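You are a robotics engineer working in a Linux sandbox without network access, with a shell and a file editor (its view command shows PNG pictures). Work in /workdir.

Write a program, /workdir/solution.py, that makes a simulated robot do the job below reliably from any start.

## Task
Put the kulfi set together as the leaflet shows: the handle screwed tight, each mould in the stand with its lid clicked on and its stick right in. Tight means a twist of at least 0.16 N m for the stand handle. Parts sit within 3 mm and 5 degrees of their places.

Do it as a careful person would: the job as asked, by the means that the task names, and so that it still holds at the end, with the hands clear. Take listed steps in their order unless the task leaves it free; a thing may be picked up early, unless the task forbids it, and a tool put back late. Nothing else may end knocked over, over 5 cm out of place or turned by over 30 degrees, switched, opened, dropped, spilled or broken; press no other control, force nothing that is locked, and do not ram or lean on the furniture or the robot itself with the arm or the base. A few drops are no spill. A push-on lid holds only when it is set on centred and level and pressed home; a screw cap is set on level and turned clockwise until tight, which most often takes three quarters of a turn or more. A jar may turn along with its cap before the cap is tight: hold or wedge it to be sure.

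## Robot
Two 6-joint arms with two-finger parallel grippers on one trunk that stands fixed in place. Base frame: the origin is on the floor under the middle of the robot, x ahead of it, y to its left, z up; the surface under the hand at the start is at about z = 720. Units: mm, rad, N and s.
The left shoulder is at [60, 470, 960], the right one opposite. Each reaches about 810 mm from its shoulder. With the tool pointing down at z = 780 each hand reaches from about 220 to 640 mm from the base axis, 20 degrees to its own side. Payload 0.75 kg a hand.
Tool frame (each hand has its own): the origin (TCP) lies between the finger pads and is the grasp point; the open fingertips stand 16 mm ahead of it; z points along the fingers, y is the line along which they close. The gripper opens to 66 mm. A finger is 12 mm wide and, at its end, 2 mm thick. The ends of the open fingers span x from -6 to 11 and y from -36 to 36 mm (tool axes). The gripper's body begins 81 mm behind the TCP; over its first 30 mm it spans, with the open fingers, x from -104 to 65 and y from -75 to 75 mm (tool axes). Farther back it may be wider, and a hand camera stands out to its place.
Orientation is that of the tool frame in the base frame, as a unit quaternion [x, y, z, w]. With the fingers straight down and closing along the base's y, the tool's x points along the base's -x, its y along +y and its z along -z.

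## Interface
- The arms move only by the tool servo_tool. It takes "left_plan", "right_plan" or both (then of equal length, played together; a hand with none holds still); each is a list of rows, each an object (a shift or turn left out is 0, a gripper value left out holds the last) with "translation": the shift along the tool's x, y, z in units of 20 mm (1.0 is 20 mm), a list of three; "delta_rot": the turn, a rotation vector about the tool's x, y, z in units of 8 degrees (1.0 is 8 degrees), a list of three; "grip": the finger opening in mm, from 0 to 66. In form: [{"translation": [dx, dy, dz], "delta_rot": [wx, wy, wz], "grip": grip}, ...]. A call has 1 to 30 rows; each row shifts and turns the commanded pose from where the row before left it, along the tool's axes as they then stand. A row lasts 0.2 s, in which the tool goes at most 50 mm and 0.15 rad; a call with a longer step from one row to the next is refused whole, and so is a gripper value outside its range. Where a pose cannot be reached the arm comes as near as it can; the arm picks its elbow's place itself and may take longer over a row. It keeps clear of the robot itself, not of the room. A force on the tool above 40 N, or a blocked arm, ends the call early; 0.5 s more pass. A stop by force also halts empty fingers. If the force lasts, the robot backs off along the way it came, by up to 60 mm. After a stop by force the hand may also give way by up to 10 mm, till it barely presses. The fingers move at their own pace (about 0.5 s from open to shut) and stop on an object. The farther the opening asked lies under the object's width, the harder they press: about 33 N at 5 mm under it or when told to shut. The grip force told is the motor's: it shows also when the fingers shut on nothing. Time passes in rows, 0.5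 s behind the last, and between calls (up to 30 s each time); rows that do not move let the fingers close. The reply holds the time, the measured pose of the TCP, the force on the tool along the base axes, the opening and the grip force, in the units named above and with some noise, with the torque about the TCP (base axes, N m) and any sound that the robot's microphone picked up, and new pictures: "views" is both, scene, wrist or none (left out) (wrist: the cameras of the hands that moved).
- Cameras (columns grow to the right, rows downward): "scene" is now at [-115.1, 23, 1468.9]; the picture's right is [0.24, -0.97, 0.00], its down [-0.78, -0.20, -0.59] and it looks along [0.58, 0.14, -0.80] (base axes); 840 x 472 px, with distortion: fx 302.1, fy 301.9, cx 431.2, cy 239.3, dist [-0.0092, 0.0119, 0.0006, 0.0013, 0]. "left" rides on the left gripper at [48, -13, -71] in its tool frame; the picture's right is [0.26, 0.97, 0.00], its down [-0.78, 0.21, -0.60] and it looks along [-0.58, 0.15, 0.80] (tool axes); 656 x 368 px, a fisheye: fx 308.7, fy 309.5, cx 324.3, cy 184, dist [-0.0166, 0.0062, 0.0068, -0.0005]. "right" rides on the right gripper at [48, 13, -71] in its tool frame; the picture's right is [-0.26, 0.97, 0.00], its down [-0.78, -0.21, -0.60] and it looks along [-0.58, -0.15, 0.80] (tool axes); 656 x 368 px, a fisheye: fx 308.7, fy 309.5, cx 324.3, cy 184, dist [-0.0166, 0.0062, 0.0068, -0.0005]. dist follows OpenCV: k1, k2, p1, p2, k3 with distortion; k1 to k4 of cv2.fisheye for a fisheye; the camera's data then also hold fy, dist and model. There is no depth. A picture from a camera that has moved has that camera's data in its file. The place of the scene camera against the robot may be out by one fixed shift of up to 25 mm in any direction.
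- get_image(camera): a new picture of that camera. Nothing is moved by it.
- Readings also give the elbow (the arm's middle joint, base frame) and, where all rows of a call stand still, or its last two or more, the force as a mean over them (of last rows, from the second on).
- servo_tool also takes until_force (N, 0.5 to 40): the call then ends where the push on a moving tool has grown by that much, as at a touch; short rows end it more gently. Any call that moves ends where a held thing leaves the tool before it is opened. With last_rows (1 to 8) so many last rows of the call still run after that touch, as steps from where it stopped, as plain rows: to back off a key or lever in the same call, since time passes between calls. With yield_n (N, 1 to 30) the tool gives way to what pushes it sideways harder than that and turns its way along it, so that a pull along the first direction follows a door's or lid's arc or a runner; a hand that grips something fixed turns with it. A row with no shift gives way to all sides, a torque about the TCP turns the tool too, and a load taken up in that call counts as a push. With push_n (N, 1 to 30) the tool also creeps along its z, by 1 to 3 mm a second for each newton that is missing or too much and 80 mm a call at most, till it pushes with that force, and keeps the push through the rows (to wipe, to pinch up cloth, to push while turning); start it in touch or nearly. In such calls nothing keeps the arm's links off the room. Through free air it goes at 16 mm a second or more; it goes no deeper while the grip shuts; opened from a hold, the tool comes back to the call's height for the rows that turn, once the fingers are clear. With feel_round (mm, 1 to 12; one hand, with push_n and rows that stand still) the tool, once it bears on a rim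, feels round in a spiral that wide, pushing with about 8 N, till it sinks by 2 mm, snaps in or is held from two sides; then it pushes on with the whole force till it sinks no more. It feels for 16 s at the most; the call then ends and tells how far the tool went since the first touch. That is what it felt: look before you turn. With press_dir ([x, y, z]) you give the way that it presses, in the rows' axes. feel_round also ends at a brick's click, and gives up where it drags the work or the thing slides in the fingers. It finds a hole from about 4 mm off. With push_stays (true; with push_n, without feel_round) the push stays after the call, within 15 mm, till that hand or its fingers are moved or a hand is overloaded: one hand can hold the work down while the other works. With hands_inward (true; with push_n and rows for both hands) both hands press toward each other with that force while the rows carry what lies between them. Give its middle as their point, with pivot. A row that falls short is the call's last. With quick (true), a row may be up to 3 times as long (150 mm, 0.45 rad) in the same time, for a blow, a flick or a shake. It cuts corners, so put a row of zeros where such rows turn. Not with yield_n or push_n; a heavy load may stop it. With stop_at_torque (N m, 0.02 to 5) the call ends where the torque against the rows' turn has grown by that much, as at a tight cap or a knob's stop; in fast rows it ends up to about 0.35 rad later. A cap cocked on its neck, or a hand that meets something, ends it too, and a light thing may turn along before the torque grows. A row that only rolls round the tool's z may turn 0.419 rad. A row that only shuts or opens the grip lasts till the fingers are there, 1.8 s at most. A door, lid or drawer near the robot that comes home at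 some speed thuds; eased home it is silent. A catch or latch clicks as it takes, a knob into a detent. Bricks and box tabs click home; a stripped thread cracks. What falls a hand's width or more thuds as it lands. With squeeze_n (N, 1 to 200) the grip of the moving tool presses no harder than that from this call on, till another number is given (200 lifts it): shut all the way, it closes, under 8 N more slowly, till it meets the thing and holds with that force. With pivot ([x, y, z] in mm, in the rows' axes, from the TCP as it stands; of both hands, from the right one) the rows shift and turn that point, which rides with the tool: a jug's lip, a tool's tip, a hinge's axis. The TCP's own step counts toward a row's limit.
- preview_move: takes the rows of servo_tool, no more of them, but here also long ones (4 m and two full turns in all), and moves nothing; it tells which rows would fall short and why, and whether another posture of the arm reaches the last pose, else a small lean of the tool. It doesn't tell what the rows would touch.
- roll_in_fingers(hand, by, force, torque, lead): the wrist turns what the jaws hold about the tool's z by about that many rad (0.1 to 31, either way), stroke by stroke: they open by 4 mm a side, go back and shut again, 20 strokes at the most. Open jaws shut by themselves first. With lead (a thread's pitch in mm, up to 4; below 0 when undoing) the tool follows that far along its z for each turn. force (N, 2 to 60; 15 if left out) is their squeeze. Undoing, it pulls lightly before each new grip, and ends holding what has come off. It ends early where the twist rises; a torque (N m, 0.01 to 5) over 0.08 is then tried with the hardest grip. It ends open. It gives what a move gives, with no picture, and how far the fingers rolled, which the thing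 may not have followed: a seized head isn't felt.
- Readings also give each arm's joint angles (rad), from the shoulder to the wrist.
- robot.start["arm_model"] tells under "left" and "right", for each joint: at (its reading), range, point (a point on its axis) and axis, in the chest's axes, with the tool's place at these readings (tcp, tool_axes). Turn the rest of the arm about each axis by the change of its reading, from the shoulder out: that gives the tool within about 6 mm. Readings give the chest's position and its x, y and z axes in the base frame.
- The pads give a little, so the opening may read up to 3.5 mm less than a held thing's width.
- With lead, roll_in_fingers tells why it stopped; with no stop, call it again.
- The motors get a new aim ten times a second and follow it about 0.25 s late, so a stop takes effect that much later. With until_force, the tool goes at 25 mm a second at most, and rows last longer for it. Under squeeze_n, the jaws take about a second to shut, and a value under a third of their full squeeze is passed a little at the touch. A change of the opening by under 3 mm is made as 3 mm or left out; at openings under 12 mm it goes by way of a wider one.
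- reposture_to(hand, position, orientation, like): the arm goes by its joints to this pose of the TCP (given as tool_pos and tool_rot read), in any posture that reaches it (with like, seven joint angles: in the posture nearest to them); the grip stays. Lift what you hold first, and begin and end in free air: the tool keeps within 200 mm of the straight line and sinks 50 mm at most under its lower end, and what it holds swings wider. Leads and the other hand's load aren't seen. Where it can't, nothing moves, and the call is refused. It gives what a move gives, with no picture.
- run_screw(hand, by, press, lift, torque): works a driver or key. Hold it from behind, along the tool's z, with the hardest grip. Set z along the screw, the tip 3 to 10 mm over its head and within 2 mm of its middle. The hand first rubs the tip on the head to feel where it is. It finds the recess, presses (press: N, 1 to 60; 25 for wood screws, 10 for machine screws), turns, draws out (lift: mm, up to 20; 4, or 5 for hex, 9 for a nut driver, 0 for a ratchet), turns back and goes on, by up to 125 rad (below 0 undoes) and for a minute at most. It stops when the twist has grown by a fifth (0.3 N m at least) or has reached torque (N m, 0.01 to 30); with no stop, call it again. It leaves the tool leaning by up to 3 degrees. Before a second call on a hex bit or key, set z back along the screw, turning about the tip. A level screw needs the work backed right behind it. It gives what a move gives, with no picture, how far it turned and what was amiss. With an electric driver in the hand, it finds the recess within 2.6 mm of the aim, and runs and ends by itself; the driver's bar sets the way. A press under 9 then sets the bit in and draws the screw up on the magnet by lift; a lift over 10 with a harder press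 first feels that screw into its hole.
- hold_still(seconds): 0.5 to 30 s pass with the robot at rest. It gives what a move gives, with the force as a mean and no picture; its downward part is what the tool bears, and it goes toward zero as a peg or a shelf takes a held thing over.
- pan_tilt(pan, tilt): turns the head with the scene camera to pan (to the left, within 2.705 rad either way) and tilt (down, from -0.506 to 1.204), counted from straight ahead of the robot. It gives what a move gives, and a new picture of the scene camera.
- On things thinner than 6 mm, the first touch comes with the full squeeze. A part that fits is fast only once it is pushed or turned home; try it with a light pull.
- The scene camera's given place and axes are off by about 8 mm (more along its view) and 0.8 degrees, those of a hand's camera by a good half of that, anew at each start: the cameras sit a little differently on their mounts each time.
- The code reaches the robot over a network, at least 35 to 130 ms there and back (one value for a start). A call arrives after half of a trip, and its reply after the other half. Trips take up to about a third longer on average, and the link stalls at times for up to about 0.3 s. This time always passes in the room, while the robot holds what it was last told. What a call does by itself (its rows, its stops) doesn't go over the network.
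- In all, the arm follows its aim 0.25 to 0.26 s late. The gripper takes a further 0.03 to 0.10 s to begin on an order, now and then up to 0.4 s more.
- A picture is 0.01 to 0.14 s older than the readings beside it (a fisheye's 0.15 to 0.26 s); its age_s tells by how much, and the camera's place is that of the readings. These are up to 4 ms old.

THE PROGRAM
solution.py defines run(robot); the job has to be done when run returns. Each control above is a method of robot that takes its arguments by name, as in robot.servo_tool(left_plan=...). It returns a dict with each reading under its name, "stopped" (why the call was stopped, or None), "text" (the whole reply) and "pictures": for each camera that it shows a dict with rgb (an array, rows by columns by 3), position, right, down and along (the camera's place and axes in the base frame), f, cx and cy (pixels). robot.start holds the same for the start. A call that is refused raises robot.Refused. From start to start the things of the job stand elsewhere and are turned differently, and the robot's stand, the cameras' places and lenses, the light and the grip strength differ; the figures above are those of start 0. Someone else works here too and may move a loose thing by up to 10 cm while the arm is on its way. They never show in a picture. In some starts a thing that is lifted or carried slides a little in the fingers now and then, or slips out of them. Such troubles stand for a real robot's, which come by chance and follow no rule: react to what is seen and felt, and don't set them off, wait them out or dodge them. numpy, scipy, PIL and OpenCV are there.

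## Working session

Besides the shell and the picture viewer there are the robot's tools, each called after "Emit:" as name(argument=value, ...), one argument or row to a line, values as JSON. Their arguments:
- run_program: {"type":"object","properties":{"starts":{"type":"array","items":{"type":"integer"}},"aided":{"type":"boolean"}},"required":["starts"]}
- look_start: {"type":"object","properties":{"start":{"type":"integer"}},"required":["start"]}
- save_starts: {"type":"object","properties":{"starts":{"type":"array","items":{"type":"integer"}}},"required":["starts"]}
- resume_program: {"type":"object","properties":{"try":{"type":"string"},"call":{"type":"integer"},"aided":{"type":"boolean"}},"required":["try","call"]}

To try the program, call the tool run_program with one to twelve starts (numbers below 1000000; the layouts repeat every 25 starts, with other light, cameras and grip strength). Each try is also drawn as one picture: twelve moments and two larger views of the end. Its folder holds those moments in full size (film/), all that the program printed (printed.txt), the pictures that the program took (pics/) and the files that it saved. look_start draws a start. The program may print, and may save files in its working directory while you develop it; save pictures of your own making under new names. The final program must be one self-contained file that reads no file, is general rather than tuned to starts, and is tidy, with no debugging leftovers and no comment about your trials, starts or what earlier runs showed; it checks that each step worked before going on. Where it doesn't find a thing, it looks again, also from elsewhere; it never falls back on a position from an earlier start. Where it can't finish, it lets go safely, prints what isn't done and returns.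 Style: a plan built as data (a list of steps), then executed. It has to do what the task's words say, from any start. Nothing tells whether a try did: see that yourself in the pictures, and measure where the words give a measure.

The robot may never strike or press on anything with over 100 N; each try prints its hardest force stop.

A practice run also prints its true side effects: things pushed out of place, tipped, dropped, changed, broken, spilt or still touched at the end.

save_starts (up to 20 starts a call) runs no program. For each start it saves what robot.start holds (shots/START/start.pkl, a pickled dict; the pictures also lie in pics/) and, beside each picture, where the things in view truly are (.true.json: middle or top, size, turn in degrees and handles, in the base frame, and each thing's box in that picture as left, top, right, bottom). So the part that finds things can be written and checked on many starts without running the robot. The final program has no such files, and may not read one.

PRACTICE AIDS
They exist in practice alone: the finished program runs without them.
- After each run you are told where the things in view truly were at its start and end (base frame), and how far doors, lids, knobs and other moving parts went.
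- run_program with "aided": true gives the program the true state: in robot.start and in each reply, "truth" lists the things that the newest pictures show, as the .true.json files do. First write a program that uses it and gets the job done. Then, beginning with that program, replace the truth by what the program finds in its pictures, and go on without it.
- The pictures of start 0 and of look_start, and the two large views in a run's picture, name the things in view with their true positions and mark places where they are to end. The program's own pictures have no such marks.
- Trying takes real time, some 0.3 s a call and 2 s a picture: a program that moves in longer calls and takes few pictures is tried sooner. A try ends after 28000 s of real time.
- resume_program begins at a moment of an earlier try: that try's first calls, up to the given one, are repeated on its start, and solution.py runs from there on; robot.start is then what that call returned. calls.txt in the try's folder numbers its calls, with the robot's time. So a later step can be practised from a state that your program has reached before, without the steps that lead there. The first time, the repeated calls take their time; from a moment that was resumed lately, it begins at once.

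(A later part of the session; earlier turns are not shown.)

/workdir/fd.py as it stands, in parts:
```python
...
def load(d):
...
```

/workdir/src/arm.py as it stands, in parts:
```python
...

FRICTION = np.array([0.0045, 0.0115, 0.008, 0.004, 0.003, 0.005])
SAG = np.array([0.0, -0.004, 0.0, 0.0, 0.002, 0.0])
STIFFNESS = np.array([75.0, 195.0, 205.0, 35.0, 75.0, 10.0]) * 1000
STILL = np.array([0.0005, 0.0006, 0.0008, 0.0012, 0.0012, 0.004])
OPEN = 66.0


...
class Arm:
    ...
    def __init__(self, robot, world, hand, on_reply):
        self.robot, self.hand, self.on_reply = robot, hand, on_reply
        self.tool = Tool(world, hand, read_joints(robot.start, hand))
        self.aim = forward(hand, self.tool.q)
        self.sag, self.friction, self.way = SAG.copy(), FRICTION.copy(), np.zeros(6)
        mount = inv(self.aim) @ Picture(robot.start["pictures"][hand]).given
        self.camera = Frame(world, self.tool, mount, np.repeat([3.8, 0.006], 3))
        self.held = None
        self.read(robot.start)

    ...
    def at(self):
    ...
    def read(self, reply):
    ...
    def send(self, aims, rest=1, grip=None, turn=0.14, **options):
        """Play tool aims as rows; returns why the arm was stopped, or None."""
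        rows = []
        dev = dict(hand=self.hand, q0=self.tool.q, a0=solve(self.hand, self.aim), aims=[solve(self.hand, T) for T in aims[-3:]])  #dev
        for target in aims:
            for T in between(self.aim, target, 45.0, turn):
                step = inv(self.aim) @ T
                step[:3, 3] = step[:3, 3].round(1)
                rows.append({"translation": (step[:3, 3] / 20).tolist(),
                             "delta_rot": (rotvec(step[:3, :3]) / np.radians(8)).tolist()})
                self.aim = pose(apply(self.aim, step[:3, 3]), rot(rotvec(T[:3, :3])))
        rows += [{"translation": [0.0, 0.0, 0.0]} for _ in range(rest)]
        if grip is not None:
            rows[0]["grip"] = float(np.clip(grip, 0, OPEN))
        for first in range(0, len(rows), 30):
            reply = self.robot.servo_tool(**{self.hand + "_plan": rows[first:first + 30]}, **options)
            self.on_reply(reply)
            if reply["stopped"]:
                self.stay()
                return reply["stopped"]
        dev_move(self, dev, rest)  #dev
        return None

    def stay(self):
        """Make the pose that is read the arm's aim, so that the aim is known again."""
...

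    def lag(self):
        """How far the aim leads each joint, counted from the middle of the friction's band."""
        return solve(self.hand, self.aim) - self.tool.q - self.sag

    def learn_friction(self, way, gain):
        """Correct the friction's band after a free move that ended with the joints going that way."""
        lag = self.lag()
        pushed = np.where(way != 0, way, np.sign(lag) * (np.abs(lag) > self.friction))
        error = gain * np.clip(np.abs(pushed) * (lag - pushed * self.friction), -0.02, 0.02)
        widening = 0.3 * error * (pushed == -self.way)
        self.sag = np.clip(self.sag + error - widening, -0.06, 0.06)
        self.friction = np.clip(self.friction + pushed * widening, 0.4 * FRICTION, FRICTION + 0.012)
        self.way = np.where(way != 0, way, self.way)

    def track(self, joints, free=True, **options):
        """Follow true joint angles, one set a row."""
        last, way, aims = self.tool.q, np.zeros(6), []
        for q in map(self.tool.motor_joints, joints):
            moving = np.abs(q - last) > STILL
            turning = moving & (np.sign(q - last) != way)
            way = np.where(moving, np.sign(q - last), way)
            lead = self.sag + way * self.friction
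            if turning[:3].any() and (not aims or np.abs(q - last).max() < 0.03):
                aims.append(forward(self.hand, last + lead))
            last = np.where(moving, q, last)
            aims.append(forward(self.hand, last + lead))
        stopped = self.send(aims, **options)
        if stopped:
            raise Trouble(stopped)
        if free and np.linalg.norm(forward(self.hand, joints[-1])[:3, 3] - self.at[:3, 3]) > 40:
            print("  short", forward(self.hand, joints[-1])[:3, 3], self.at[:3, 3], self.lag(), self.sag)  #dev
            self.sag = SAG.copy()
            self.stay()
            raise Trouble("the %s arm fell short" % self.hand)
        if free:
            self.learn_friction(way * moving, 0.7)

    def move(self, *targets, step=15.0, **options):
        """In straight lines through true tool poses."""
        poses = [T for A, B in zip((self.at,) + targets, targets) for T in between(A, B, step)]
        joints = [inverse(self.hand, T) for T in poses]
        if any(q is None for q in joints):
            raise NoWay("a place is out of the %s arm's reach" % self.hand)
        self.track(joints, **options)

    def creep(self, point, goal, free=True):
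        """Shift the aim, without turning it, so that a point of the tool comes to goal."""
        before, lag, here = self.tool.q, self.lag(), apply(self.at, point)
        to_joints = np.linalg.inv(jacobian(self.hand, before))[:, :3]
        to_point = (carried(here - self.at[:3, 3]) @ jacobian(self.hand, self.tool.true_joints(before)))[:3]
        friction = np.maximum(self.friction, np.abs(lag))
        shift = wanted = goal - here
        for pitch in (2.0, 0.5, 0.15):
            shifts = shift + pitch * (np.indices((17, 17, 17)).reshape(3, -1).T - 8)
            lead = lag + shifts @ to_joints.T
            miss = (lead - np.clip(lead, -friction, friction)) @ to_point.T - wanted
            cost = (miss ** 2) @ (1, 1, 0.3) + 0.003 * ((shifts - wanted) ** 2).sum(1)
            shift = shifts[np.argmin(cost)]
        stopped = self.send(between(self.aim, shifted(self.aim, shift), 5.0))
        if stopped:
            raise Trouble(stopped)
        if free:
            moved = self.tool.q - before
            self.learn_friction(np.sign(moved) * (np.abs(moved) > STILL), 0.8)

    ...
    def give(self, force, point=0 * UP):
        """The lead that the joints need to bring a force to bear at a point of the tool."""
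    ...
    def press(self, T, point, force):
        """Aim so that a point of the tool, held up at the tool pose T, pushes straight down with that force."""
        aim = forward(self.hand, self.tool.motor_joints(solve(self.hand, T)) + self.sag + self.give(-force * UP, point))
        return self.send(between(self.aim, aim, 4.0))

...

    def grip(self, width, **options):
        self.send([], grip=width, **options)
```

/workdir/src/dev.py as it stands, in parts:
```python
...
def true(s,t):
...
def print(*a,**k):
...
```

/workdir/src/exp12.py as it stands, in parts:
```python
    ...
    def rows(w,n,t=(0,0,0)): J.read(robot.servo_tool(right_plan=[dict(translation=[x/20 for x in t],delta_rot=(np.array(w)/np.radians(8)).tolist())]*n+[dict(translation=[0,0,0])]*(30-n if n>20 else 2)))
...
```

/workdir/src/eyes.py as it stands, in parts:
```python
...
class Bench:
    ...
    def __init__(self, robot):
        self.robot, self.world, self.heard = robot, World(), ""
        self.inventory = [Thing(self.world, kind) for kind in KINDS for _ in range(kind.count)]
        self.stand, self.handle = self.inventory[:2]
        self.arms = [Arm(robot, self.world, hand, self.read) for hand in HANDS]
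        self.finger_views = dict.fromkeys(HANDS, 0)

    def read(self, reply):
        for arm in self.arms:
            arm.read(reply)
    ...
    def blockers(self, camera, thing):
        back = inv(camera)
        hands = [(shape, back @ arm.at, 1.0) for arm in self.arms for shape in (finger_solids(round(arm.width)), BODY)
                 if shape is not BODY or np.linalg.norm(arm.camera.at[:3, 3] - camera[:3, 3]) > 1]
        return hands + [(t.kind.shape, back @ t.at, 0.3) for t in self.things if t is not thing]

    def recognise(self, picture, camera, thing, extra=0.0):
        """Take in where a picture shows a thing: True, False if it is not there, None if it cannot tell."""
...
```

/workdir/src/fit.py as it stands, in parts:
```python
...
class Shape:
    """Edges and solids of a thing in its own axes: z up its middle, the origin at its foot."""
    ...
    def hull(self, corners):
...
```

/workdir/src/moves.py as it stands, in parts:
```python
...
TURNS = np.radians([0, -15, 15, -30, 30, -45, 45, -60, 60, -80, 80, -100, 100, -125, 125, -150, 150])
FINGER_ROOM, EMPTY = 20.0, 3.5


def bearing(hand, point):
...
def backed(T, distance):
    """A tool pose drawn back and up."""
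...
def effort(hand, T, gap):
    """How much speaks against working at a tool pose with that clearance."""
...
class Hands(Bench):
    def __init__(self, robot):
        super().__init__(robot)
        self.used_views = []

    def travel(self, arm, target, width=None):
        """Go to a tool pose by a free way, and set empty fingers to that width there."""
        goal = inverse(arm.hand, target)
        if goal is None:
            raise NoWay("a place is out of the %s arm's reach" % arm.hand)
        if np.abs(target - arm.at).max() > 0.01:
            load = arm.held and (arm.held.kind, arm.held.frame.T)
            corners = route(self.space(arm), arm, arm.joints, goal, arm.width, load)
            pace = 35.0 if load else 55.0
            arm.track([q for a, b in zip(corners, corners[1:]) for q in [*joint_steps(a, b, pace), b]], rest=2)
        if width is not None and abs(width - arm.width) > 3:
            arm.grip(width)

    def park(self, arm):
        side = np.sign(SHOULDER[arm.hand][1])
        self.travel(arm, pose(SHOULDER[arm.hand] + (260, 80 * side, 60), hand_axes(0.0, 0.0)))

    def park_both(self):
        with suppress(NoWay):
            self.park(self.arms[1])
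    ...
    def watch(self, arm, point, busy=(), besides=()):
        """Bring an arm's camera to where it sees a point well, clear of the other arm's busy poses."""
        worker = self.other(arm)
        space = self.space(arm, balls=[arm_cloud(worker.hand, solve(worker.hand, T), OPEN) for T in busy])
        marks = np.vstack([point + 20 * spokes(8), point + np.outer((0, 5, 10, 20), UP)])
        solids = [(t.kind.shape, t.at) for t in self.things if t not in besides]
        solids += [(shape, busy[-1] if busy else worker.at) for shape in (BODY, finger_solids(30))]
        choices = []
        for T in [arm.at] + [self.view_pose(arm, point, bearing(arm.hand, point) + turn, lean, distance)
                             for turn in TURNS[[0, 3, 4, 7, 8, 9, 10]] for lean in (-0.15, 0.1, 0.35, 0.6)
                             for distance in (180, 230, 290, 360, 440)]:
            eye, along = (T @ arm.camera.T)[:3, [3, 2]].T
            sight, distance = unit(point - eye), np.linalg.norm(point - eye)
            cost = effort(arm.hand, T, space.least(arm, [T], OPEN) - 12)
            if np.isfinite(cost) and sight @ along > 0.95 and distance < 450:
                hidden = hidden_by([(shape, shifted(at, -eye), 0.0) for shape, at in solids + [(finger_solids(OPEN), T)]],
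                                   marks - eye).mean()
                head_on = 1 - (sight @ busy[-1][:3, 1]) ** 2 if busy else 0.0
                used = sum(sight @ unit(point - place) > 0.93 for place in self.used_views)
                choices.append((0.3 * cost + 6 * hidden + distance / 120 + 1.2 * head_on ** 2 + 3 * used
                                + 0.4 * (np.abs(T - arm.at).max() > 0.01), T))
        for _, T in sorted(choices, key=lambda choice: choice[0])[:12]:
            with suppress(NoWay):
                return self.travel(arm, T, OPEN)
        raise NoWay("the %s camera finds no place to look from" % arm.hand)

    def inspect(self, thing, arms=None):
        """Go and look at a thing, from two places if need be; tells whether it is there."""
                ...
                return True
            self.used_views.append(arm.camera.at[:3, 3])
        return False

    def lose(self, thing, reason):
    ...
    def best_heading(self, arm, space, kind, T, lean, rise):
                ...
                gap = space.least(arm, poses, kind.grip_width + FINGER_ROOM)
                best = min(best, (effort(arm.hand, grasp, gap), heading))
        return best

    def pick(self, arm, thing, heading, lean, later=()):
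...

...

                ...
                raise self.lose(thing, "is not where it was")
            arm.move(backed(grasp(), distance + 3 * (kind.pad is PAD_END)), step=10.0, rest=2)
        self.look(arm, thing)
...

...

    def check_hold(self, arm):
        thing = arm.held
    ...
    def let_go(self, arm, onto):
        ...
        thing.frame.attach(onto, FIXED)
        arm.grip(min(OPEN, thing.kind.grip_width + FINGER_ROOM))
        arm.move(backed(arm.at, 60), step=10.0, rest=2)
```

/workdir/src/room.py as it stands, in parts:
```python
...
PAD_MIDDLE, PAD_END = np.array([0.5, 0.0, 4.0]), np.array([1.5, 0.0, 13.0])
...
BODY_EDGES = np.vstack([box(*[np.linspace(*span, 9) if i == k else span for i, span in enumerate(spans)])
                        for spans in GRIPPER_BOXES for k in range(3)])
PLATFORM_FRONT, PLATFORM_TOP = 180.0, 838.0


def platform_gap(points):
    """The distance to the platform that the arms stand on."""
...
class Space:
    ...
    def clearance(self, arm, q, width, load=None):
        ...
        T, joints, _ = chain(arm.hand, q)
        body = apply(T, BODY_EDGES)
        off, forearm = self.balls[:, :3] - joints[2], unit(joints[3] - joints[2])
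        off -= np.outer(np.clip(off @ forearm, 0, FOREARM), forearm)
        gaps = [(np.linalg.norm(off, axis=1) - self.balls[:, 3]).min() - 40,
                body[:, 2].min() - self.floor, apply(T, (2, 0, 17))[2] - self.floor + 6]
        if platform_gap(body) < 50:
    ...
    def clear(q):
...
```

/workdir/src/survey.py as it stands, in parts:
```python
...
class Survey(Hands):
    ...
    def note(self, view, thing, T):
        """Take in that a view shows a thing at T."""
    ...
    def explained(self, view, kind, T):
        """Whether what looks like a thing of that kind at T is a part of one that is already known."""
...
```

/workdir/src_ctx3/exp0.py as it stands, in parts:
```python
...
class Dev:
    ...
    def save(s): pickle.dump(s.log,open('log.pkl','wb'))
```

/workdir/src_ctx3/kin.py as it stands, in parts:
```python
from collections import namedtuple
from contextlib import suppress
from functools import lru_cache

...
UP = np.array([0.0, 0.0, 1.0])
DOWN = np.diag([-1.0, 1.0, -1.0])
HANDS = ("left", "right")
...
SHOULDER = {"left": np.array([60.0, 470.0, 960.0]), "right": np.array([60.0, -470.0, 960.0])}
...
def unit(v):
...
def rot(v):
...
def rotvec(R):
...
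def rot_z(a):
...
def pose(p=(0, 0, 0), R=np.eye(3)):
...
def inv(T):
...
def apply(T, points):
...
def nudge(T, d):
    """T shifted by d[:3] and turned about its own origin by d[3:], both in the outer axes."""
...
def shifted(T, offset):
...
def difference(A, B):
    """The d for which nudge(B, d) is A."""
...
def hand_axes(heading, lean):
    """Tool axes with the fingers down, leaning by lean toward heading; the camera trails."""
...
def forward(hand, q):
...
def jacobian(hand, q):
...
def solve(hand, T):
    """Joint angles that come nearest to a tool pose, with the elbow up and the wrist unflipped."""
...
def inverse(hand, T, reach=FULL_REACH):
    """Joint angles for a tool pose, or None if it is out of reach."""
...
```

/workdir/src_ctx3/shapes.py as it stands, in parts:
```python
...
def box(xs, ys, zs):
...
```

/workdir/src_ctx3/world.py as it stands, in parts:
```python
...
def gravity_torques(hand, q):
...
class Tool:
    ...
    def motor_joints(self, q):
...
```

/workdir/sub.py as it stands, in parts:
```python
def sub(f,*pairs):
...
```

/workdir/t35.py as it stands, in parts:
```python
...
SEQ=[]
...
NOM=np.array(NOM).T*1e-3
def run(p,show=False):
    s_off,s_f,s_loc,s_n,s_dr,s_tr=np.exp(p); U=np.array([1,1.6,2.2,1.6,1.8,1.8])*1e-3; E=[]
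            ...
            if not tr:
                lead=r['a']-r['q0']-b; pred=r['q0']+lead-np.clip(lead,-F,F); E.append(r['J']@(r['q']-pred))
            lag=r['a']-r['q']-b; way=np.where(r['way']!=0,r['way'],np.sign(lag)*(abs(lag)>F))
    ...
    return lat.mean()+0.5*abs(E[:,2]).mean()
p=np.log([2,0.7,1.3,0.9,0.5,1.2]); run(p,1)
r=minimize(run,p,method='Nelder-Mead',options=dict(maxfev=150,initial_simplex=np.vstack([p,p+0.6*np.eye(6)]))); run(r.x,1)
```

```bash
cd /workdir && grep -c -E "miss.*[ -](1[0-9]|[7-9])\.[0-9 ]\]" runs/024_*/log.txt | tr '\n' ' '; grep -h -B2 -A2 -E "miss.*[ -](1[0-9]|[7-9])\.[0-9 ]\]" runs/024_*/log.txt | cut -c1-150 | head -60
```

```text
runs/024_start33/log.txt:0 runs/024_start36/log.txt:0 runs/024_start38/log.txt:0 runs/024_start40/log.txt:0 runs/024_start41/log.txt:0 runs/024_start42/log.txt:0 runs/024_start43/log.txt:1 runs/024_start44/log.txt:1 runs/024_start50/log.txt:0 runs/024_start51/log.txt:2 runs/024_start52/log.txt:1 runs/024_start60/log.txt:1     miss [ 0.  0. 10.]
    miss [-1.  1.  4.]
    miss [ 2.2 -1.4  7.2]
lifted t 70.2 tcp [574.67  96.24 805.95] F [-7.   5.6 -9.1] M [-0.05 -0.12  0.  ] w 7.2 lag [-2. -2. -6.  2.  0.  3.]
carried t 73.8 tcp [522.13 193.27 807.63] F [ 12.5  -8.4 -11.2] M [0.11 0.2  0.06] w 7.2 lag [  0. -12.   5.   6.   1.   0.]
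--
    miss [-0.4 -0.4  0.4]
    miss [ 0.  0. 10.]
    miss [-0.4  0.   8. ]
    miss [ 0.6 -0.9 -1.1]
lifted t 799.3 tcp [371.09  -6.36 904.53] F [-12.4 -16.6 -10.6] M [ 0.18 -0.03  0.07] w 26.3 lag [  1.  12. -10.  -3.   3.   9.]
--
    miss [-0.1  1.2  1.1]
    miss [ 0.  0. 10.]
    miss [2.2 1.2 8.4]
    miss [ 0.3 -0.1  2.1]
lifted t 543.4 tcp [387.26  62.76 900.99] F [-11.  -19.4  -9.4] M [ 0.17 -0.17 -0.04] w 26.6 lag [-7. 15. -7.  2.  1. -4.]
--
    miss [ 1.3 -0.  -0.5]
    miss [0.8 0.4 1.7]
    miss [-2.2 -0.7 -7.5]
    miss [ 1.  -0.4  1.5]
    lower -1.5 [-0.37 -0.53 -2.49] [9.8 8.9 1.7]
--
    miss [-0.2  0.4  2.6]
    miss [1.9 1.1 6.1]
    miss [ -1.4  -2.5 -13.4]
rolled False t 222.2 tcp [404.96 -46.38 893.8 ] F [-0.3 -1.   2.3] M [-0.04  0.17  0.11] w 26.1 lag [ 2. 17. 14.  3. -8.  5.]
  look 123 left stand n783 s0.61-0.04 x5; handle n113 s0.64-0.04 x7 | 
--
    miss [-0.3 -0.1 -0.7]
    miss [ 0.  0. 10.]
    miss [0.7 0.5 8.2]
    miss [-0.7  0.7  0.7]
lifted t 612.0 tcp [350.95 -14.15 903.66] F [-12.1 -14.9  -9.8] M [ 0.13 -0.06  0.07] w 26.6 lag [-3. 13. -9. -3.  3.  8.]
```

```bash
cd /workdir && python3 - <<'E'
s=open('t35.py').read()
s=s[:s.index('p=np.log([2')].replace("E.append(r['J']@(r['q']-pred))","E.append(r['J']@(r['q']-pred)); D.append((r,prev,pred,lead,F))").replace("            x+=PH","            prev=r\n            x+=PH").replace("def run","D=[]\ndef run")
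s+='''
run(np.log([3.3,0.3,2,0.8,0.46,1.8]),1)
D=[d for d in D if d[0]['held'] in('stick','lid','mould')]
for j in range(6):
    e=np.array([(r['q']-p)[j] for r,_,p,_,_ in D])*1e3; pm=np.array([(p-r['q0'])[j] for r,_,p,_,_ in D])*1e3; pv=np.array([np.clip((v['q']-v['q0'])[j],-.03,.03) for r,v,p,_,_ in D])*1e3; first=np.array([v['by']!='creep' for r,v,*_ in D])
    print(j,end=' ')
    for f in (True,False):
      for nm,m,sg in(('still',pm==0,np.sign(pv)),('same',pm*pv>0,np.sign(pm)),('rev',pm*pv<0,np.sign(pm))):
        m=m&(first==f); print('%s n%3d %4.1f+-%.1f'%(nm,m.sum(),(e*sg)[m].mean(),(e*sg)[m].std()),end=' | ')
    print()
for f in (True,False):
  E=np.array([np.r_[rot_z(-r['q'][0])@r['J']@(r['q']-p),rot_z(-r['q'][0])@jacobian(r['hand'],r['q'])[3:]@(r['q']-p)*1e3] for r,v,p,_,_ in D if (v['by']!='creep')==f]); print(E.std(0),np.median(abs(E),0)*1.48)
'''
open('t36.py','w').write(s)
E
python3 t36.py 2>/dev/null | tail -9
```

```text
[3.3  0.3  2.   0.8  0.46 1.8 ] 917 lat [0.95 1.73 3.65 6.93] z [ 0.57  1.43  4.93 10.95]
0 still n 37  0.3+-0.8 | same n 58 -0.4+-1.6 | rev n 47 -0.7+-2.0 | still n100 -0.0+-0.7 | same n 84  0.1+-1.1 | rev n102  0.3+-1.5 | 
1 still n 19  0.3+-0.6 | same n119 -0.1+-2.4 | rev n  4 -3.0+-1.6 | still n121  0.1+-0.6 | same n145 -0.4+-2.0 | rev n 20  0.3+-2.6 | 
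2 still n 22  0.3+-3.6 | same n 86 -0.8+-3.2 | rev n 34  1.4+-5.1 | still n 84  0.6+-1.5 | same n114  0.7+-3.0 | rev n 88  0.5+-4.0 | 
3 still n 34  0.5+-1.2 | same n 83 -0.8+-2.4 | rev n 25 -0.9+-2.7 | still n108  0.1+-0.6 | same n 90 -0.1+-2.1 | rev n 88 -0.7+-1.6 | 
4 still n  3  0.4+-0.4 | same n108 -0.2+-3.1 | rev n 31  0.1+-2.7 | still n 29 -0.1+-1.2 | same n136  0.1+-2.2 | rev n121  0.0+-2.3 | 
5 still n 41 -0.2+-2.1 | same n 70 -1.3+-3.6 | rev n 31 -1.9+-3.1 | still n 92  0.2+-1.3 | same n105 -0.2+-2.2 | rev n 89 -0.3+-2.9 | 
[0.87 0.85 1.02 1.72 2.74 2.46] [0.81 0.76 0.93 1.05 2.99 1.99]
[0.9  0.56 1.06 0.88 2.59 1.57] [0.74 0.45 0.74 0.59 2.06 1.13]
```

```bash
cd /workdir && for s in 30 34; do grep -B5 -A3 "left the tool" runs/023_start$s/log.txt | cut -c1-250; done; grep -h "EXTRA" runs/02[34]*/log.txt | cut -d' ' -f5- | sort | uniq -c
```

```text
  look 334 right lid n122 s0.63-0.06 x7 | 
    miss [-0.4  1.1 -3.7]
    miss [-0.9 -1.3 -0.8]
    miss [1.  1.9 0.4]
  look 340 right lid n90 s0.55-0.11 x1 | 
  EXTRA 341 {'stopped in row 14 (right hand)': 'the held thing left the tool; the commanded pose is now the measured one'}
TROUBLE 342 t 581.8 click lid 2 on: stopped in row 14 (right hand): the held thing left the tool; the commanded pose is now the measured one
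the lid has slipped out of the fingers
  spot lid 0.94 ('TRUE', [420.0, -188.0, 731.0], -98.0, 0, [720.0, 742.0], 'est', [420.6, -186.7, 732.1], 0.1)
  look 350 right lid n141 s0.84-0.09 x1 | 
    miss [ 0.4  0.2 -0.2]
    miss [ 0.  0. 10.]
    miss [-1.   1.4 -3.2]
    miss [ 0.1 -0.   0.7]
lifted t 70.9 tcp [452.2    2.37 802.75] F [  8.9 -11.5  -8.1] M [0.14 0.09 0.1 ] w 7.0 lag [ -3. -12.   8.  -4.  -2.   4.]
  EXTRA 39 {'stopped in row 11 (left hand)': 'the held thing left the tool; the commanded pose is now the measured one'}
TROUBLE 40 t 75.1 have the stand within reach: stopped in row 11 (left hand): the held thing left the tool; the commanded pose is now the measured one
STAND [455.24  -0.54] [-40.    69.28   0.26] 10.0 []
  look 44 left stand!! n494 s0.07-0.03 x1; stand!! n475 s0.08-0.06 x1; stand!! n464 s0.08-0.07 x1 | 
TROUBLE 44 t 80.8 have the stand within reach: the stand is not where it was
     84 {'heard': 'snap'}
      1 {'heard': 'thud'}
      1 {'heard': 'thud, thud'}
      1 {'stopped in row 11 (left hand)': 'the held thing left the tool; the commanded pose is now the measured one'}
      3 {'stopped in row 11 (left hand)': 'the torque grew by the amount asked; the commanded pose is now the measured one'}
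      1 {'stopped in row 11 (right hand)': 'the torque grew by the amount asked; the commanded pose is now the measured one'}
      5 {'stopped in row 12 (left hand)': 'the torque grew by the amount asked; the commanded pose is now the measured one'}
      8 {'stopped in row 13 (left hand)': 'the torque grew by the amount asked; the commanded pose is now the measured one'}
      2 {'stopped in row 13 (right hand)': 'the torque grew by the amount asked; the commanded pose is now the measured one'}
      2 {'stopped in row 14 (left hand)': 'the torque grew by the amount asked; the commanded pose is now the measured one'}
      1 {'stopped in row 14 (right hand)': 'the held thing left the tool; the commanded pose is now the measured one'}
      2 {'stopped in row 14 (right hand)': 'the torque grew by the amount asked; the commanded pose is now the measured one'}
      2 {'stopped in row 3 (left hand)': 'the torque grew by the amount asked; the commanded pose is now the measured one'}
```

```bash
cd /workdir && cat > t37.py <<'E'
from fd import *
import sys
for d in sys.argv[1:]:
    print(d,[l[:70] for l in open(d+'/log.txt') if 'not where' in l],[l.split()[1]+':'+l.split()[3] for l in open(d+'/log.txt') if 'CHECKPOINT' in l])
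    seen={}
    for r in load(d):
        if r.get('truth'):
            for t in r['truth']:
                if t['name'] in('mould lid','kulfi stand','kulfi mould','stand handle') and t['foot_top_z'][0]<721: seen.setdefault((t['name'],*[int(round(c/8)*8) for c in t['centre'][:2]]),[]).append(r['n'])
    print([(k,v[0],v[-1]) for k,v in seen.items() if k[0]==('kulfi stand' if '38' in d else 'mould lid')])
E
python3 t37.py runs/024_start33 runs/024_start38 runs/023_start31 runs/023_start39; grep -n "lid!!" runs/024_start33/log.txt | cut -c1-160 | head -20
```

```text
runs/024_start33 ['TROUBLE 414 t 694.1 click lid 4 on: the lid is not where it was\n'] ['s00:0', 's01:2', 's02:36', 's03:36', 's04:67', 's05:137', 's06:170', 's07:201', 's08:251', 's09:284', 's10:319', 's11:354', 's12:410', 's13:456', 's14:489', 's15:520', 's16:562', 's17:614']
[(('mould lid', 312, -80), 6, 292), (('mould lid', 288, -192), 6, 412), (('mould lid', 432, -80), 6, 326), (('mould lid', 392, -224), 6, 382), (('mould lid', 248, -264), 414, 428)]
runs/024_start38 ['TROUBLE 181 t 356.7 have the stand within reach: the stand is not wher'] ['s00:0', 's01:2', 's02:157', 's03:203', 's04:232', 's05:292', 's06:320', 's07:350', 's08:386', 's09:437', 's10:475', 's11:510', 's12:562', 's13:593', 's14:626', 's15:660', 's16:713', 's17:743']
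[(('kulfi stand', 512, -16), 6, 178), (('kulfi stand', 464, 32), 181, 194), (('kulfi stand', 352, 8), 203, 394), (('kulfi stand', 344, 56), 404, 518), (('kulfi stand', 328, 16), 528, 668), (('kulfi stand', 328, 0), 680, 743)]
runs/023_start31 ['TROUBLE 362 t 608.9 click lid 3 on: the lid is not where it was\n'] ['s00:0', 's01:2', 's02:32', 's03:48', 's04:75', 's05:140', 's06:169', 's07:197', 's08:241', 's09:271', 's10:304', 's11:340', 's12:401', 's13:433', 's14:465', 's15:494', 's16:546', 's17:578']
[(('mould lid', 312, 32), 6, 279), (('mould lid', 240, -128), 6, 408), (('mould lid', 368, -72), 6, 311), (('mould lid', 368, -152), 6, 359), (('mould lid', 368, -248), 362, 376)]
runs/023_start39 ['TROUBLE 279 t 491.2 click lid 1 on: the lid is not where it was\n'] ['s00:0', 's01:2', 's02:24', 's03:41', 's04:66', 's05:124', 's06:164', 's07:196', 's08:246', 's09:273', 's10:317', 's11:349', 's12:401', 's13:429', 's14:459', 's15:489', 's16:521', 's17:568']
[(('mould lid', 304, -56), 6, 277), (('mould lid', 256, -152), 6, 407), (('mould lid', 424, -80), 6, 324), (('mould lid', 368, -176), 6, 373), (('mould lid', 352, 8), 279, 293)]
317:  look 414 right stand n149 s0.67-0.04 x7; lid!! n138 s0.06-0.04 x0; lid!! n138 s0.07-0.09 x0; lid!! n129 s0.12-0.11 x6 | 
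```

```bash
cd /workdir && cat > t38.py <<'E'
from fd import *
import sys
for d in sorted(glob.glob('runs/%s_*'%sys.argv[1])):
    L=open(d+'/log.txt').read().split('\n')
    n0=[int(l.split()[3]) for l in L if 'CHECKPOINT s05' in l][0]; out=[]
    for r in load(d):
        if r.get('truth') and r['n']>=n0-1:
            y={t['name']:t['yaw'] for t in r['truth']}
            if 'kulfi stand' in y and 'stand handle' in y: out.append((y['stand handle']-y['kulfi stand']+180)%360-180)
    print(d[-2:],[int(np.median(c)) for c in np.array_split(out,6)],[l[6:150] for l in L if l.startswith('TWIST')])
E
python3 t38.py 024
```

```text
33 [-40, -40, -40, -40, -39, -39] ['running 0.14 [0.31 0.37 0.26]']
36 [-135, -136, -135, -135, -135, -135] ['running 0.13 [0.02 0.09 0.16 0.27 0.37]']
38 [88, 88, 88, 88, 88, 89] ['running 0.11 [0.26 0.33 0.32]']
40 [8, 8, 8, 9, 9, 9] ['running 0.15 [ 0.17  0.16  0.13  0.09  0.06 -0.11  0.01]', 'running 0.15 [ 0.21  0.2   0.12  0.08  0.11  0.08 -0.05 -0.  ]']
41 [-68, -68, -68, -68, -68, -68] ['running 0.12 [ 0.14  0.13  0.05 -0.01  0.12  0.17  0.37  0.08  0.18  0.31  0.34]']
42 [-177, -176, -176, -176, -175, -175] ['running 0.16 [0.27 0.24 0.35]']
43 [44, 44, 44, 45, 44, 43] ['running 0.14 [0.16 0.07 0.12 0.01 0.19 0.23 0.25 0.27]']
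44 [161, 161, 161, 160, 160, 161] ['running 0.15 [0.38 0.3  0.26]']
50 [20, 20, 20, 20, 21, 21] ['running 0.11 [0.28 0.16 0.02 0.06 0.1  0.08 0.14 0.1  0.15 0.31 0.39]']
51 [50, 50, 50, 50, 50, 50] ['running 0.16 [0.24 0.27 0.27]']
52 [128, 128, 128, 129, 129, 129] ['running 0.11 [0.23 0.23 0.26 0.3 ]']
60 [-147, -147, -147, -147, -146, -147] ['running 0.15 [0.3  0.32 0.29]']
```

```bash
cd /workdir && cat > t39.py <<'E'
import glob,re,sys,numpy as np
for d in sorted(glob.glob('runs/%s_*'%sys.argv[1])):
    L=open(d+'/log.txt').read().split('\n'); out='';tot=0;prev=None
    for l in L:
        if l.startswith('  foot'):
            y=[float(x) for x in re.findall(r"'TRUE', \[.*?\], (\S+),",l)]
            if len(y)<2: out+=' ?'; continue
            if prev is not None:
                s=(prev-(y[0]-y[1])+20)%360-20; tot+=s; out+=' %d(%+d)'%(s,(y[1]-ps+180)%360-180)
            prev=y[0]-y[1]; ps=y[1]; z=l.split(']')[0].split()[-1]
        if l.startswith('TWIST'): out+=' T%d:%.2f'%(len(l.split('[')[1].split()),max(float(x) for x in l.split('[')[1][:-1].split()))
        if l.startswith('rolled True'): out+=' S'
    print(d[-11:],'total',tot,'z',z,out)
E
python3 t39.py '02[34]'
```

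```text
023_start26 total 1437.0 z 54.13  313(+0) 316(+0) 315(+0) 315(+0) S 175(+0) T3:0.27 3(+0)
023_start27 total 1440.0 z 54.05  317(+0) 315(+1) 317(+2) 314(-1) S 172(-1) T3:0.34 5(+0)
023_start28 total 1434.0 z 54.37  316(+0) 314(-1) 315(+0) 315(+0) S 168(+0) T4:0.26 6(+0)
023_start29 total 1449.0 z 53.77  315(+0) 314(+0) 315(-1) 314(+0) S 186(-1) T3:0.33 5(+0)
023_start30 total 1440.0 z 54.21  314(+0) 315(+0) 315(+1) 315(+0) S 174(-1) T3:0.30 7(+0)
023_start31 total 1438.0 z 54.07  313(+0) 316(+0) 315(+0) 315(+0) S 167(-1) T5:0.27 12(+0)
023_start33 total 0 z 54.07 
023_start34 total 1440.0 z 54.08  315(+1) 315(+0) 315(+0) 314(-1) S 175(-3) T5:0.10 0(+0) S 6(+0) T7:0.29 0(+1)
023_start35 total 1455.0 z 53.85  315(+0) 315(+0) 315(+0) 316(+0) S 194(-2) T3:0.57 0(+0)
023_start36 total 1457.0 z 54.18  316(+0) 312(+0) 315(+0) 315(+0) S 198(+1) T13:0.34 1(+0)
023_start37 total 1440.0 z 53.99  315(+0) 316(+0) 315(+0) 315(+0) S 179(+0) T8:0.40 0(+0)
023_start39 total 1432.0 z 54.21  315(+0) 316(+0) 315(+0) 314(+0) S 170(+0) T3:0.32 2(+0)
024_start33 total 1440.0 z 53.46  315(+0) 315(+0) 312(-3) 314(+0) S 183(+0) T3:0.37 1(+0)
024_start36 total 1455.0 z 53.18  317(+1) 313(+0) 314(-2) 312(+0) S 198(-1) T5:0.37 1(+0)
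024_start38 total 1440.0 z 53.62  316(+0) 316(+1) 315(+0) 315(+0) S 175(+0) T3:0.33 3(+0)
024_start40 total 1441.0 z 53.61  316(+0) 313(+0) 314(+0) 314(+0) S 180(+0) T7:0.17 0(+1) S 4(+0) T9:0.21 0(+0)
024_start41 total 1440.0 z 53.19  316(+0) 311(+1) 313(-1) 315(+0) S 185(+0) T11:0.37 0(+0)
024_start42 total 1438.0 z 53.66  314(+0) 315(+0) 314(-1) 315(+0) S 175(-1) T3:0.35 5(+0)
024_start43 total 1436.0 z 52.64  315(+0) 313(+0) 315(+0) 314(+0) S 170(+0) T8:0.27 9(+0)
024_start44 total 1440.0 z 53.67  315(+0) 315(+0) 318(+1) 314(+0) S 178(-1) T3:0.38 0(+0)
024_start50 total 1439.0 z 53.2  315(+0) 315(+0) 316(+0) 313(+0) S 180(-1) T11:0.39 0(-1)
024_start51 total 1436.0 z 52.71  315(+0) 315(+0) 314(+0) 316(+0) S 172(-1) T3:0.27 4(+0)
024_start52 total 1440.0 z 53.05  315(+1) 316(+0) 315(+0) 312(-3) S 175(+0) T5:0.30 7(-1)
024_start60 total 1435.0 z 52.83  315(+0) 315(+0) 316(+1) 315(+0) S 170(+0) T3:0.32 4(+0)
```

```bash
cd /workdir
ls runs/024_start38/film/; python3 -c "
from PIL import Image
im=Image.open('/workdir/runs/024_start38/film.png'); print(im.size); w,h=im.size; im.crop((0,int(h*0.58),w,h)).save('/workdir/v/a.png')"
```

```text
00_0s.png
01_30s.png
02_86s.png
03_131s.png
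04_191s.png
05_303s.png
06_412s.png
07_645s.png
08_754s.png
09_888s.png
10_1096s.png
11_1243s.png
(1280, 1000)
```

View /workdir/v/a.png

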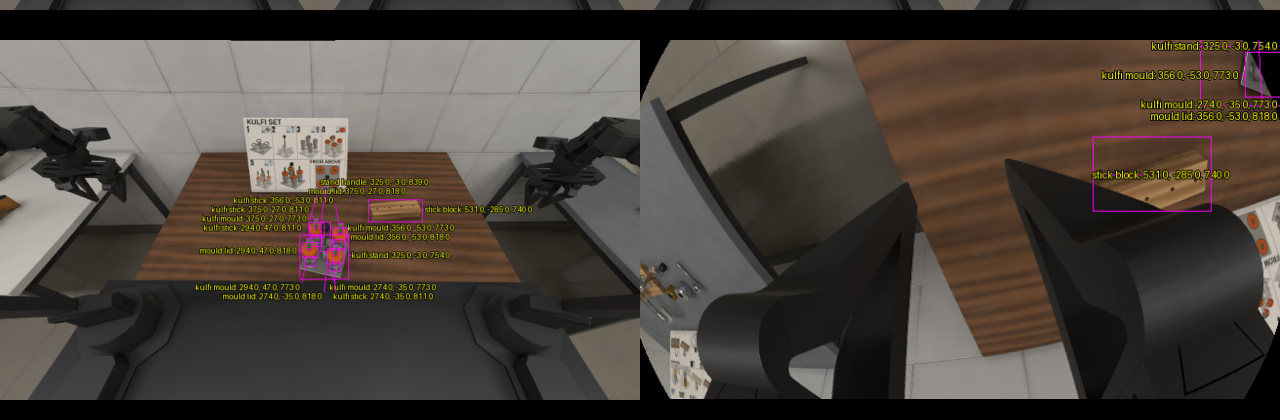

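```bash
cd /workdir && cp -r src src_ctx5 && python3 - <<'E'
s=open('t35.py').read()
s=s[:s.index('def run(')]+'''
F0=np.array([5.3,3.8,3.4,1.8,2.0,5.2])*1e-3; F1=np.array([0,1.1,1.4,0,0,0])*1e-3; SG=np.array([0,-2.8,-1.8,-22,-18,0])*1e-3
def run(gt,gc,fs=1):
    E=[]
    for seq in SEQ:
        x=np.zeros(6)
        for r in seq:
            if not r['free']: continue
            b=SG*r['g']+x; F=(F0+F1*abs(r['g']))*fs; tr=r['by']!='creep'
            if not tr and r['held']:
                lead=r['a']-r['q0']-b; pred=r['q0']+lead-np.clip(lead,-F,F); E.append(r['J']@(r['q']-pred))
            lag=r['a']-r['q']-b; way=np.where(r['way']!=0,r['way'],np.sign(lag)*(abs(lag)>F))
            x+=(gt if tr else gc)*abs(way)*(lag-way*F)
    E=np.array(E); lat=np.hypot(E[:,0],E[:,1])
    print(gt,gc,fs,'lat',np.percentile(lat,[50,80,95,99]),'z',np.percentile(abs(E[:,2]),[50,80,95,99]))
for a in((.7,.8),(.5,.7),(.3,.7),(.5,.5),(.3,.5),(.4,.6),(.4,.6,.85),(.4,.6,1.15)): run(*a)
'''
open('t36.py','w').write(s)
E
python3 t36.py | tail -8
```

```text
0.7 0.8 1 lat [0.83 1.42 2.15 3.59] z [0.52 1.23 2.18 3.18]
0.5 0.7 1 lat [0.84 1.46 2.31 3.48] z [0.5  1.23 2.06 3.25]
0.3 0.7 1 lat [0.85 1.53 2.71 3.97] z [0.55 1.23 2.27 3.22]
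0.5 0.5 1 lat [0.92 1.46 2.19 3.28] z [0.55 1.22 2.15 3.46]
0.3 0.5 1 lat [0.94 1.55 2.66 3.68] z [0.55 1.26 2.2  3.43]
0.4 0.6 1 lat [0.87 1.48 2.41 3.71] z [0.54 1.19 2.14 3.44]
0.4 0.6 0.85 lat [0.92 1.54 2.67 3.89] z [0.58 1.21 2.22 3.46]
0.4 0.6 1.15 lat [1.   1.76 2.52 3.65] z [0.65 1.45 2.56 3.71]
```

```bash
cd /workdir && python3 --version && python3 - <<'E'
from sub import sub
sub('kin.py',("from collections import namedtuple","from collections import Counter, namedtuple"),("from functools import lru_cache","from functools import lru_cache, partial"))
sub('arm.py',
("""FRICTION = np.array([0.0045, 0.0115, 0.008, 0.004, 0.003, 0.005])
SAG = np.array([0.0, -0.004, 0.0, 0.0, 0.002, 0.0])
""","""# The lead, in rad, that a joint's aim needs against friction, and for each N m of weight that the joint bears.
FRICTION = np.array([5.3, 3.8, 3.4, 1.8, 2.0, 5.2]) / 1000
FRICTION_PER_LOAD = np.array([0.0, 1.1, 1.4, 0.0, 0.0, 0.0]) / 1000
SAG_PER_LOAD = np.array([0.0, -2.8, -1.8, -22.0, -18.0, 0.0]) / 1000
"""),
("        self.sag, self.friction, self.way = SAG.copy(), FRICTION.copy(), np.zeros(6)\n","        self.trim = np.zeros(6)\n"),
("        self.held = None\n","        self.held, self.shut = None, False\n"),
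("""                step = inv(self.aim) @ T
                step[:3, 3] = step[:3, 3].round(1)
                rows.append({"translation": (step[:3, 3] / 20).tolist(),
                             "delta_rot": (rotvec(step[:3, :3]) / np.radians(8)).tolist()})
                self.aim = pose(apply(self.aim, step[:3, 3]), rot(rotvec(T[:3, :3])))
""","""                row = np.round(difference(inv(self.aim) @ T, np.eye(4)) / ROW_UNITS / ROW_GRAIN) * ROW_GRAIN
                rows.append({"translation": row[:3].tolist(), "delta_rot": row[3:].tolist()})
                T = self.aim @ nudge(np.eye(4), row * ROW_UNITS)
                self.aim = pose(T[:3, 3], rot(rotvec(T[:3, :3])))
"""),
("OPEN = 66.0\n","ROW_UNITS, ROW_GRAIN = np.repeat([20.0, np.radians(8)], 3), 0.005\nOPEN = 66.0\n"),
("""    def lag(self):
""","""    def sag(self, q):
        return self.trim + SAG_PER_LOAD * gravity_torques(self.hand, q)

    def friction(self, q):
        return FRICTION + FRICTION_PER_LOAD * np.abs(gravity_torques(self.hand, q))

    def lag(self):
"""),
("self.tool.q - self.sag\n","self.tool.q - self.sag(self.tool.q)\n"),
("""    def learn_friction(self, way, gain):
        \"\"\"Correct the friction's band after a free move that ended with the joints going that way.\"\"\"
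        lag = self.lag()
        pushed = np.where(way != 0, way, np.sign(lag) * (np.abs(lag) > self.friction))
        error = gain * np.clip(np.abs(pushed) * (lag - pushed * self.friction), -0.02, 0.02)
        widening = 0.3 * error * (pushed == -self.way)
        self.sag = np.clip(self.sag + error - widening, -0.06, 0.06)
        self.friction = np.clip(self.friction + pushed * widening, 0.4 * FRICTION, FRICTION + 0.012)
        self.way = np.where(way != 0, way, self.way)
""","""    def learn_sag(self, way):
        \"\"\"Correct the middle of the friction's band after a free move that ended with the joints going that way.\"\"\"
        lag, friction = self.lag(), self.friction(self.tool.q)
        pushed = np.where(way != 0, way, np.sign(lag) * (np.abs(lag) > friction))
        error = np.clip(np.abs(pushed) * (lag - pushed * friction), -0.02, 0.02)
        self.trim = np.clip(self.trim + 0.6 * error, -0.05, 0.05)
"""),
("lead = self.sag + way * self.friction","lead = self.sag(q) + way * self.friction(q)"),
("self.lag(), self.sag)  #dev\n            self.sag = SAG.copy()\n","self.lag())  #dev\n"),
("self.learn_friction(way * moving, 0.7)","self.learn_sag(way * moving)"),
("np.maximum(self.friction, np.abs(lag))","np.maximum(self.friction(before), np.abs(lag))"),
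("shifted(self.aim, shift), 5.0))","shifted(self.aim, shift), 5.0), rest=2)"),
("self.learn_friction(np.sign(moved) * (np.abs(moved) > STILL), 0.8)","self.learn_sag(np.sign(moved) * (np.abs(moved) > 2 * STILL))"),
("""        aim = forward(self.hand, self.tool.motor_joints(solve(self.hand, T)) + self.sag + self.give(-force * UP, point))
""","""        q = self.tool.motor_joints(solve(self.hand, T))
        aim = forward(self.hand, q + self.sag(q) + self.give(-force * UP, point))
"""),
("""    def grip(self, width, **options):
        self.send([], grip=width, **options)""","""    def grip(self, width):
        self.shut = width == 0
        self.send([], grip=width)"""),
("def track(self, joints, free=True, **options):","def track(self, joints, free=True):"),
("self.send(aims, **options)\n        if stopped:","self.send(aims, rest=2)\n        if stopped:"),
("def move(self, *targets, step=15.0, **options):","def move(self, *targets, step=10.0, free=True):"),
("self.track(joints, **options)","self.track(joints, free)"),
("STILL = np.array([0.0005, 0.0006, 0.0008, 0.0012, 0.0012, 0.004])","STILL = np.array([0.5, 0.6, 0.7, 0.8, 0.8, 2.0]) / 1000"),
)
sub('room.py',
("""PLATFORM_FRONT, PLATFORM_TOP = 180.0, 838.0
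""","""PLATFORM_FRONT, PLATFORM_TOP = 180.0, 838.0
PLATFORM = Shape()
PLATFORM.hull(box((-400, PLATFORM_FRONT), (-700, 700), (0, PLATFORM_TOP)))
"""),
("""        body = apply(T, BODY_EDGES)
""","""        body, tips = apply(T, BODY_EDGES), box([2], (-width / 2, width / 2), [17])
"""),
("apply(T, (2, 0, 17))[2] - self.floor + 6]","apply(T, tips)[:, 2].min() - self.floor + 6,\n                platform_gap(apply(T, tips)) - 10]"),
)
sub('eyes.py',
("""        self.finger_views = dict.fromkeys(HANDS, 0)
""","""        self.finger_views = dict.fromkeys(HANDS, 0)
        for arm in self.arms:
            arm.stay()
"""),
("""        return hands + [(t.kind.shape""","""        return hands + [(PLATFORM, back, 0.0)] + [(t.kind.shape"""),
)
sub('moves.py',
("""        self.used_views = []
""","""        self.sight, self.spent_sights = -UP, []

    def try_elsewhere(self):
        \"\"\"Shun the side from which a hand has last come or looked.\"\"\"
        self.spent_sights.append(self.sight)

    def reluctance(self, arm, T):
        return 3.0 * sum((T @ arm.camera.T)[:3, 2] @ sight > 0.94 for sight in self.spent_sights)
"""),
("""        goal = inverse(arm.hand, target)
""","""        goal, self.sight = inverse(arm.hand, target), (target @ arm.camera.T)[:3, 2]
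"""),
(", b]], rest=2)",", b]])"),
("solids = [(t.kind.shape, t.at) for t in self.things if t not in besides]","solids = [(PLATFORM, pose(25 * UP))] + [(t.kind.shape, t.at) for t in self.things if t not in besides]"),
("""                used = sum(sight @ unit(point - place) > 0.93 for place in self.used_views)
""",""),
("1.2 * head_on ** 2 + 3 * used\n","1.2 * head_on ** 2 + self.reluctance(arm, T)\n"),
("            self.used_views.append(arm.camera.at[:3, 3])\n","            self.try_elsewhere()\n"),
("(effort(arm.hand, grasp, gap), heading))","(effort(arm.hand, grasp, gap) + self.reluctance(arm, grasp) / 2, heading))"),
("(kind.pad is PAD_END)), step=10.0, rest=2)","(kind.pad is PAD_END)))"),
("""        arm.grip(min(OPEN, thing.kind.grip_width + FINGER_ROOM))
        arm.move(backed(arm.at, 60), step=10.0, rest=2)""","""        self.draw_back(arm)

    def draw_back(self, arm):
        arm.grip(arm.width + FINGER_ROOM + 1)
        arm.move(backed(arm.at, 60))"""),
("""    def check_hold(self, arm):""","""    def holder(self):
        return next((arm for arm in self.arms if arm.held), None)

    def check_hold(self, arm):"""),
("""    def park(self, arm):
        side = np.sign(SHOULDER[arm.hand][1])
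        self.travel(arm, pose(SHOULDER[arm.hand] + (260, 80 * side, 60), hand_axes(0.0, 0.0)))
""","""    def park(self, arm):
        self.travel(arm, PARKED[arm.hand])

    def parked(self):
        return all(np.linalg.norm((arm.at - PARKED[arm.hand])[:3, 3]) < 45 for arm in self.arms)
"""),
("FINGER_ROOM, EMPTY = 20.0, 3.5\n","FINGER_ROOM, EMPTY = 20.0, 3.5\nPARKED = {hand: pose((320, y, 1020), DOWN) for hand, y in zip(HANDS, (550, -550))}\n"),
)
sub('survey.py',
("""                self.used_views.append(arm.camera.at[:3, 3])
        self.used_views.clear()
""","""                self.try_elsewhere()
                if min(self.stand_views.values()) == 3:
                    self.spent_sights.clear()

    def adopt(self, view, thing, hits):
        \"\"\"Take a thing to be at the best of the poses that nothing else explains and, seen from near, fit its edges.\"\"\"
        for score, T in list(hits.items()):
            if not thing.found and not self.explained(view, thing.kind, T):
                del hits[score]
                self.note(view, thing, T)
                print("  spot", thing.kind.name, "%.2f" % score, self.true(thing))  #dev
                thing.found = view.camera is self.head or bool(self.recognise(view.picture, view.camera, thing))
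"""),
)
E
grep -n "def survey" -A30 src/survey.py | head -5
```

```text
Python 3.13.15
86:    def survey(self):
87-        """Find all that is not found yet, and make sure of each with a hand camera."""
88-        views, candidates = self.overviews(), {}
89-        while not all(thing.seen for thing in self.inventory):
90-            for thing in self.inventory:
```

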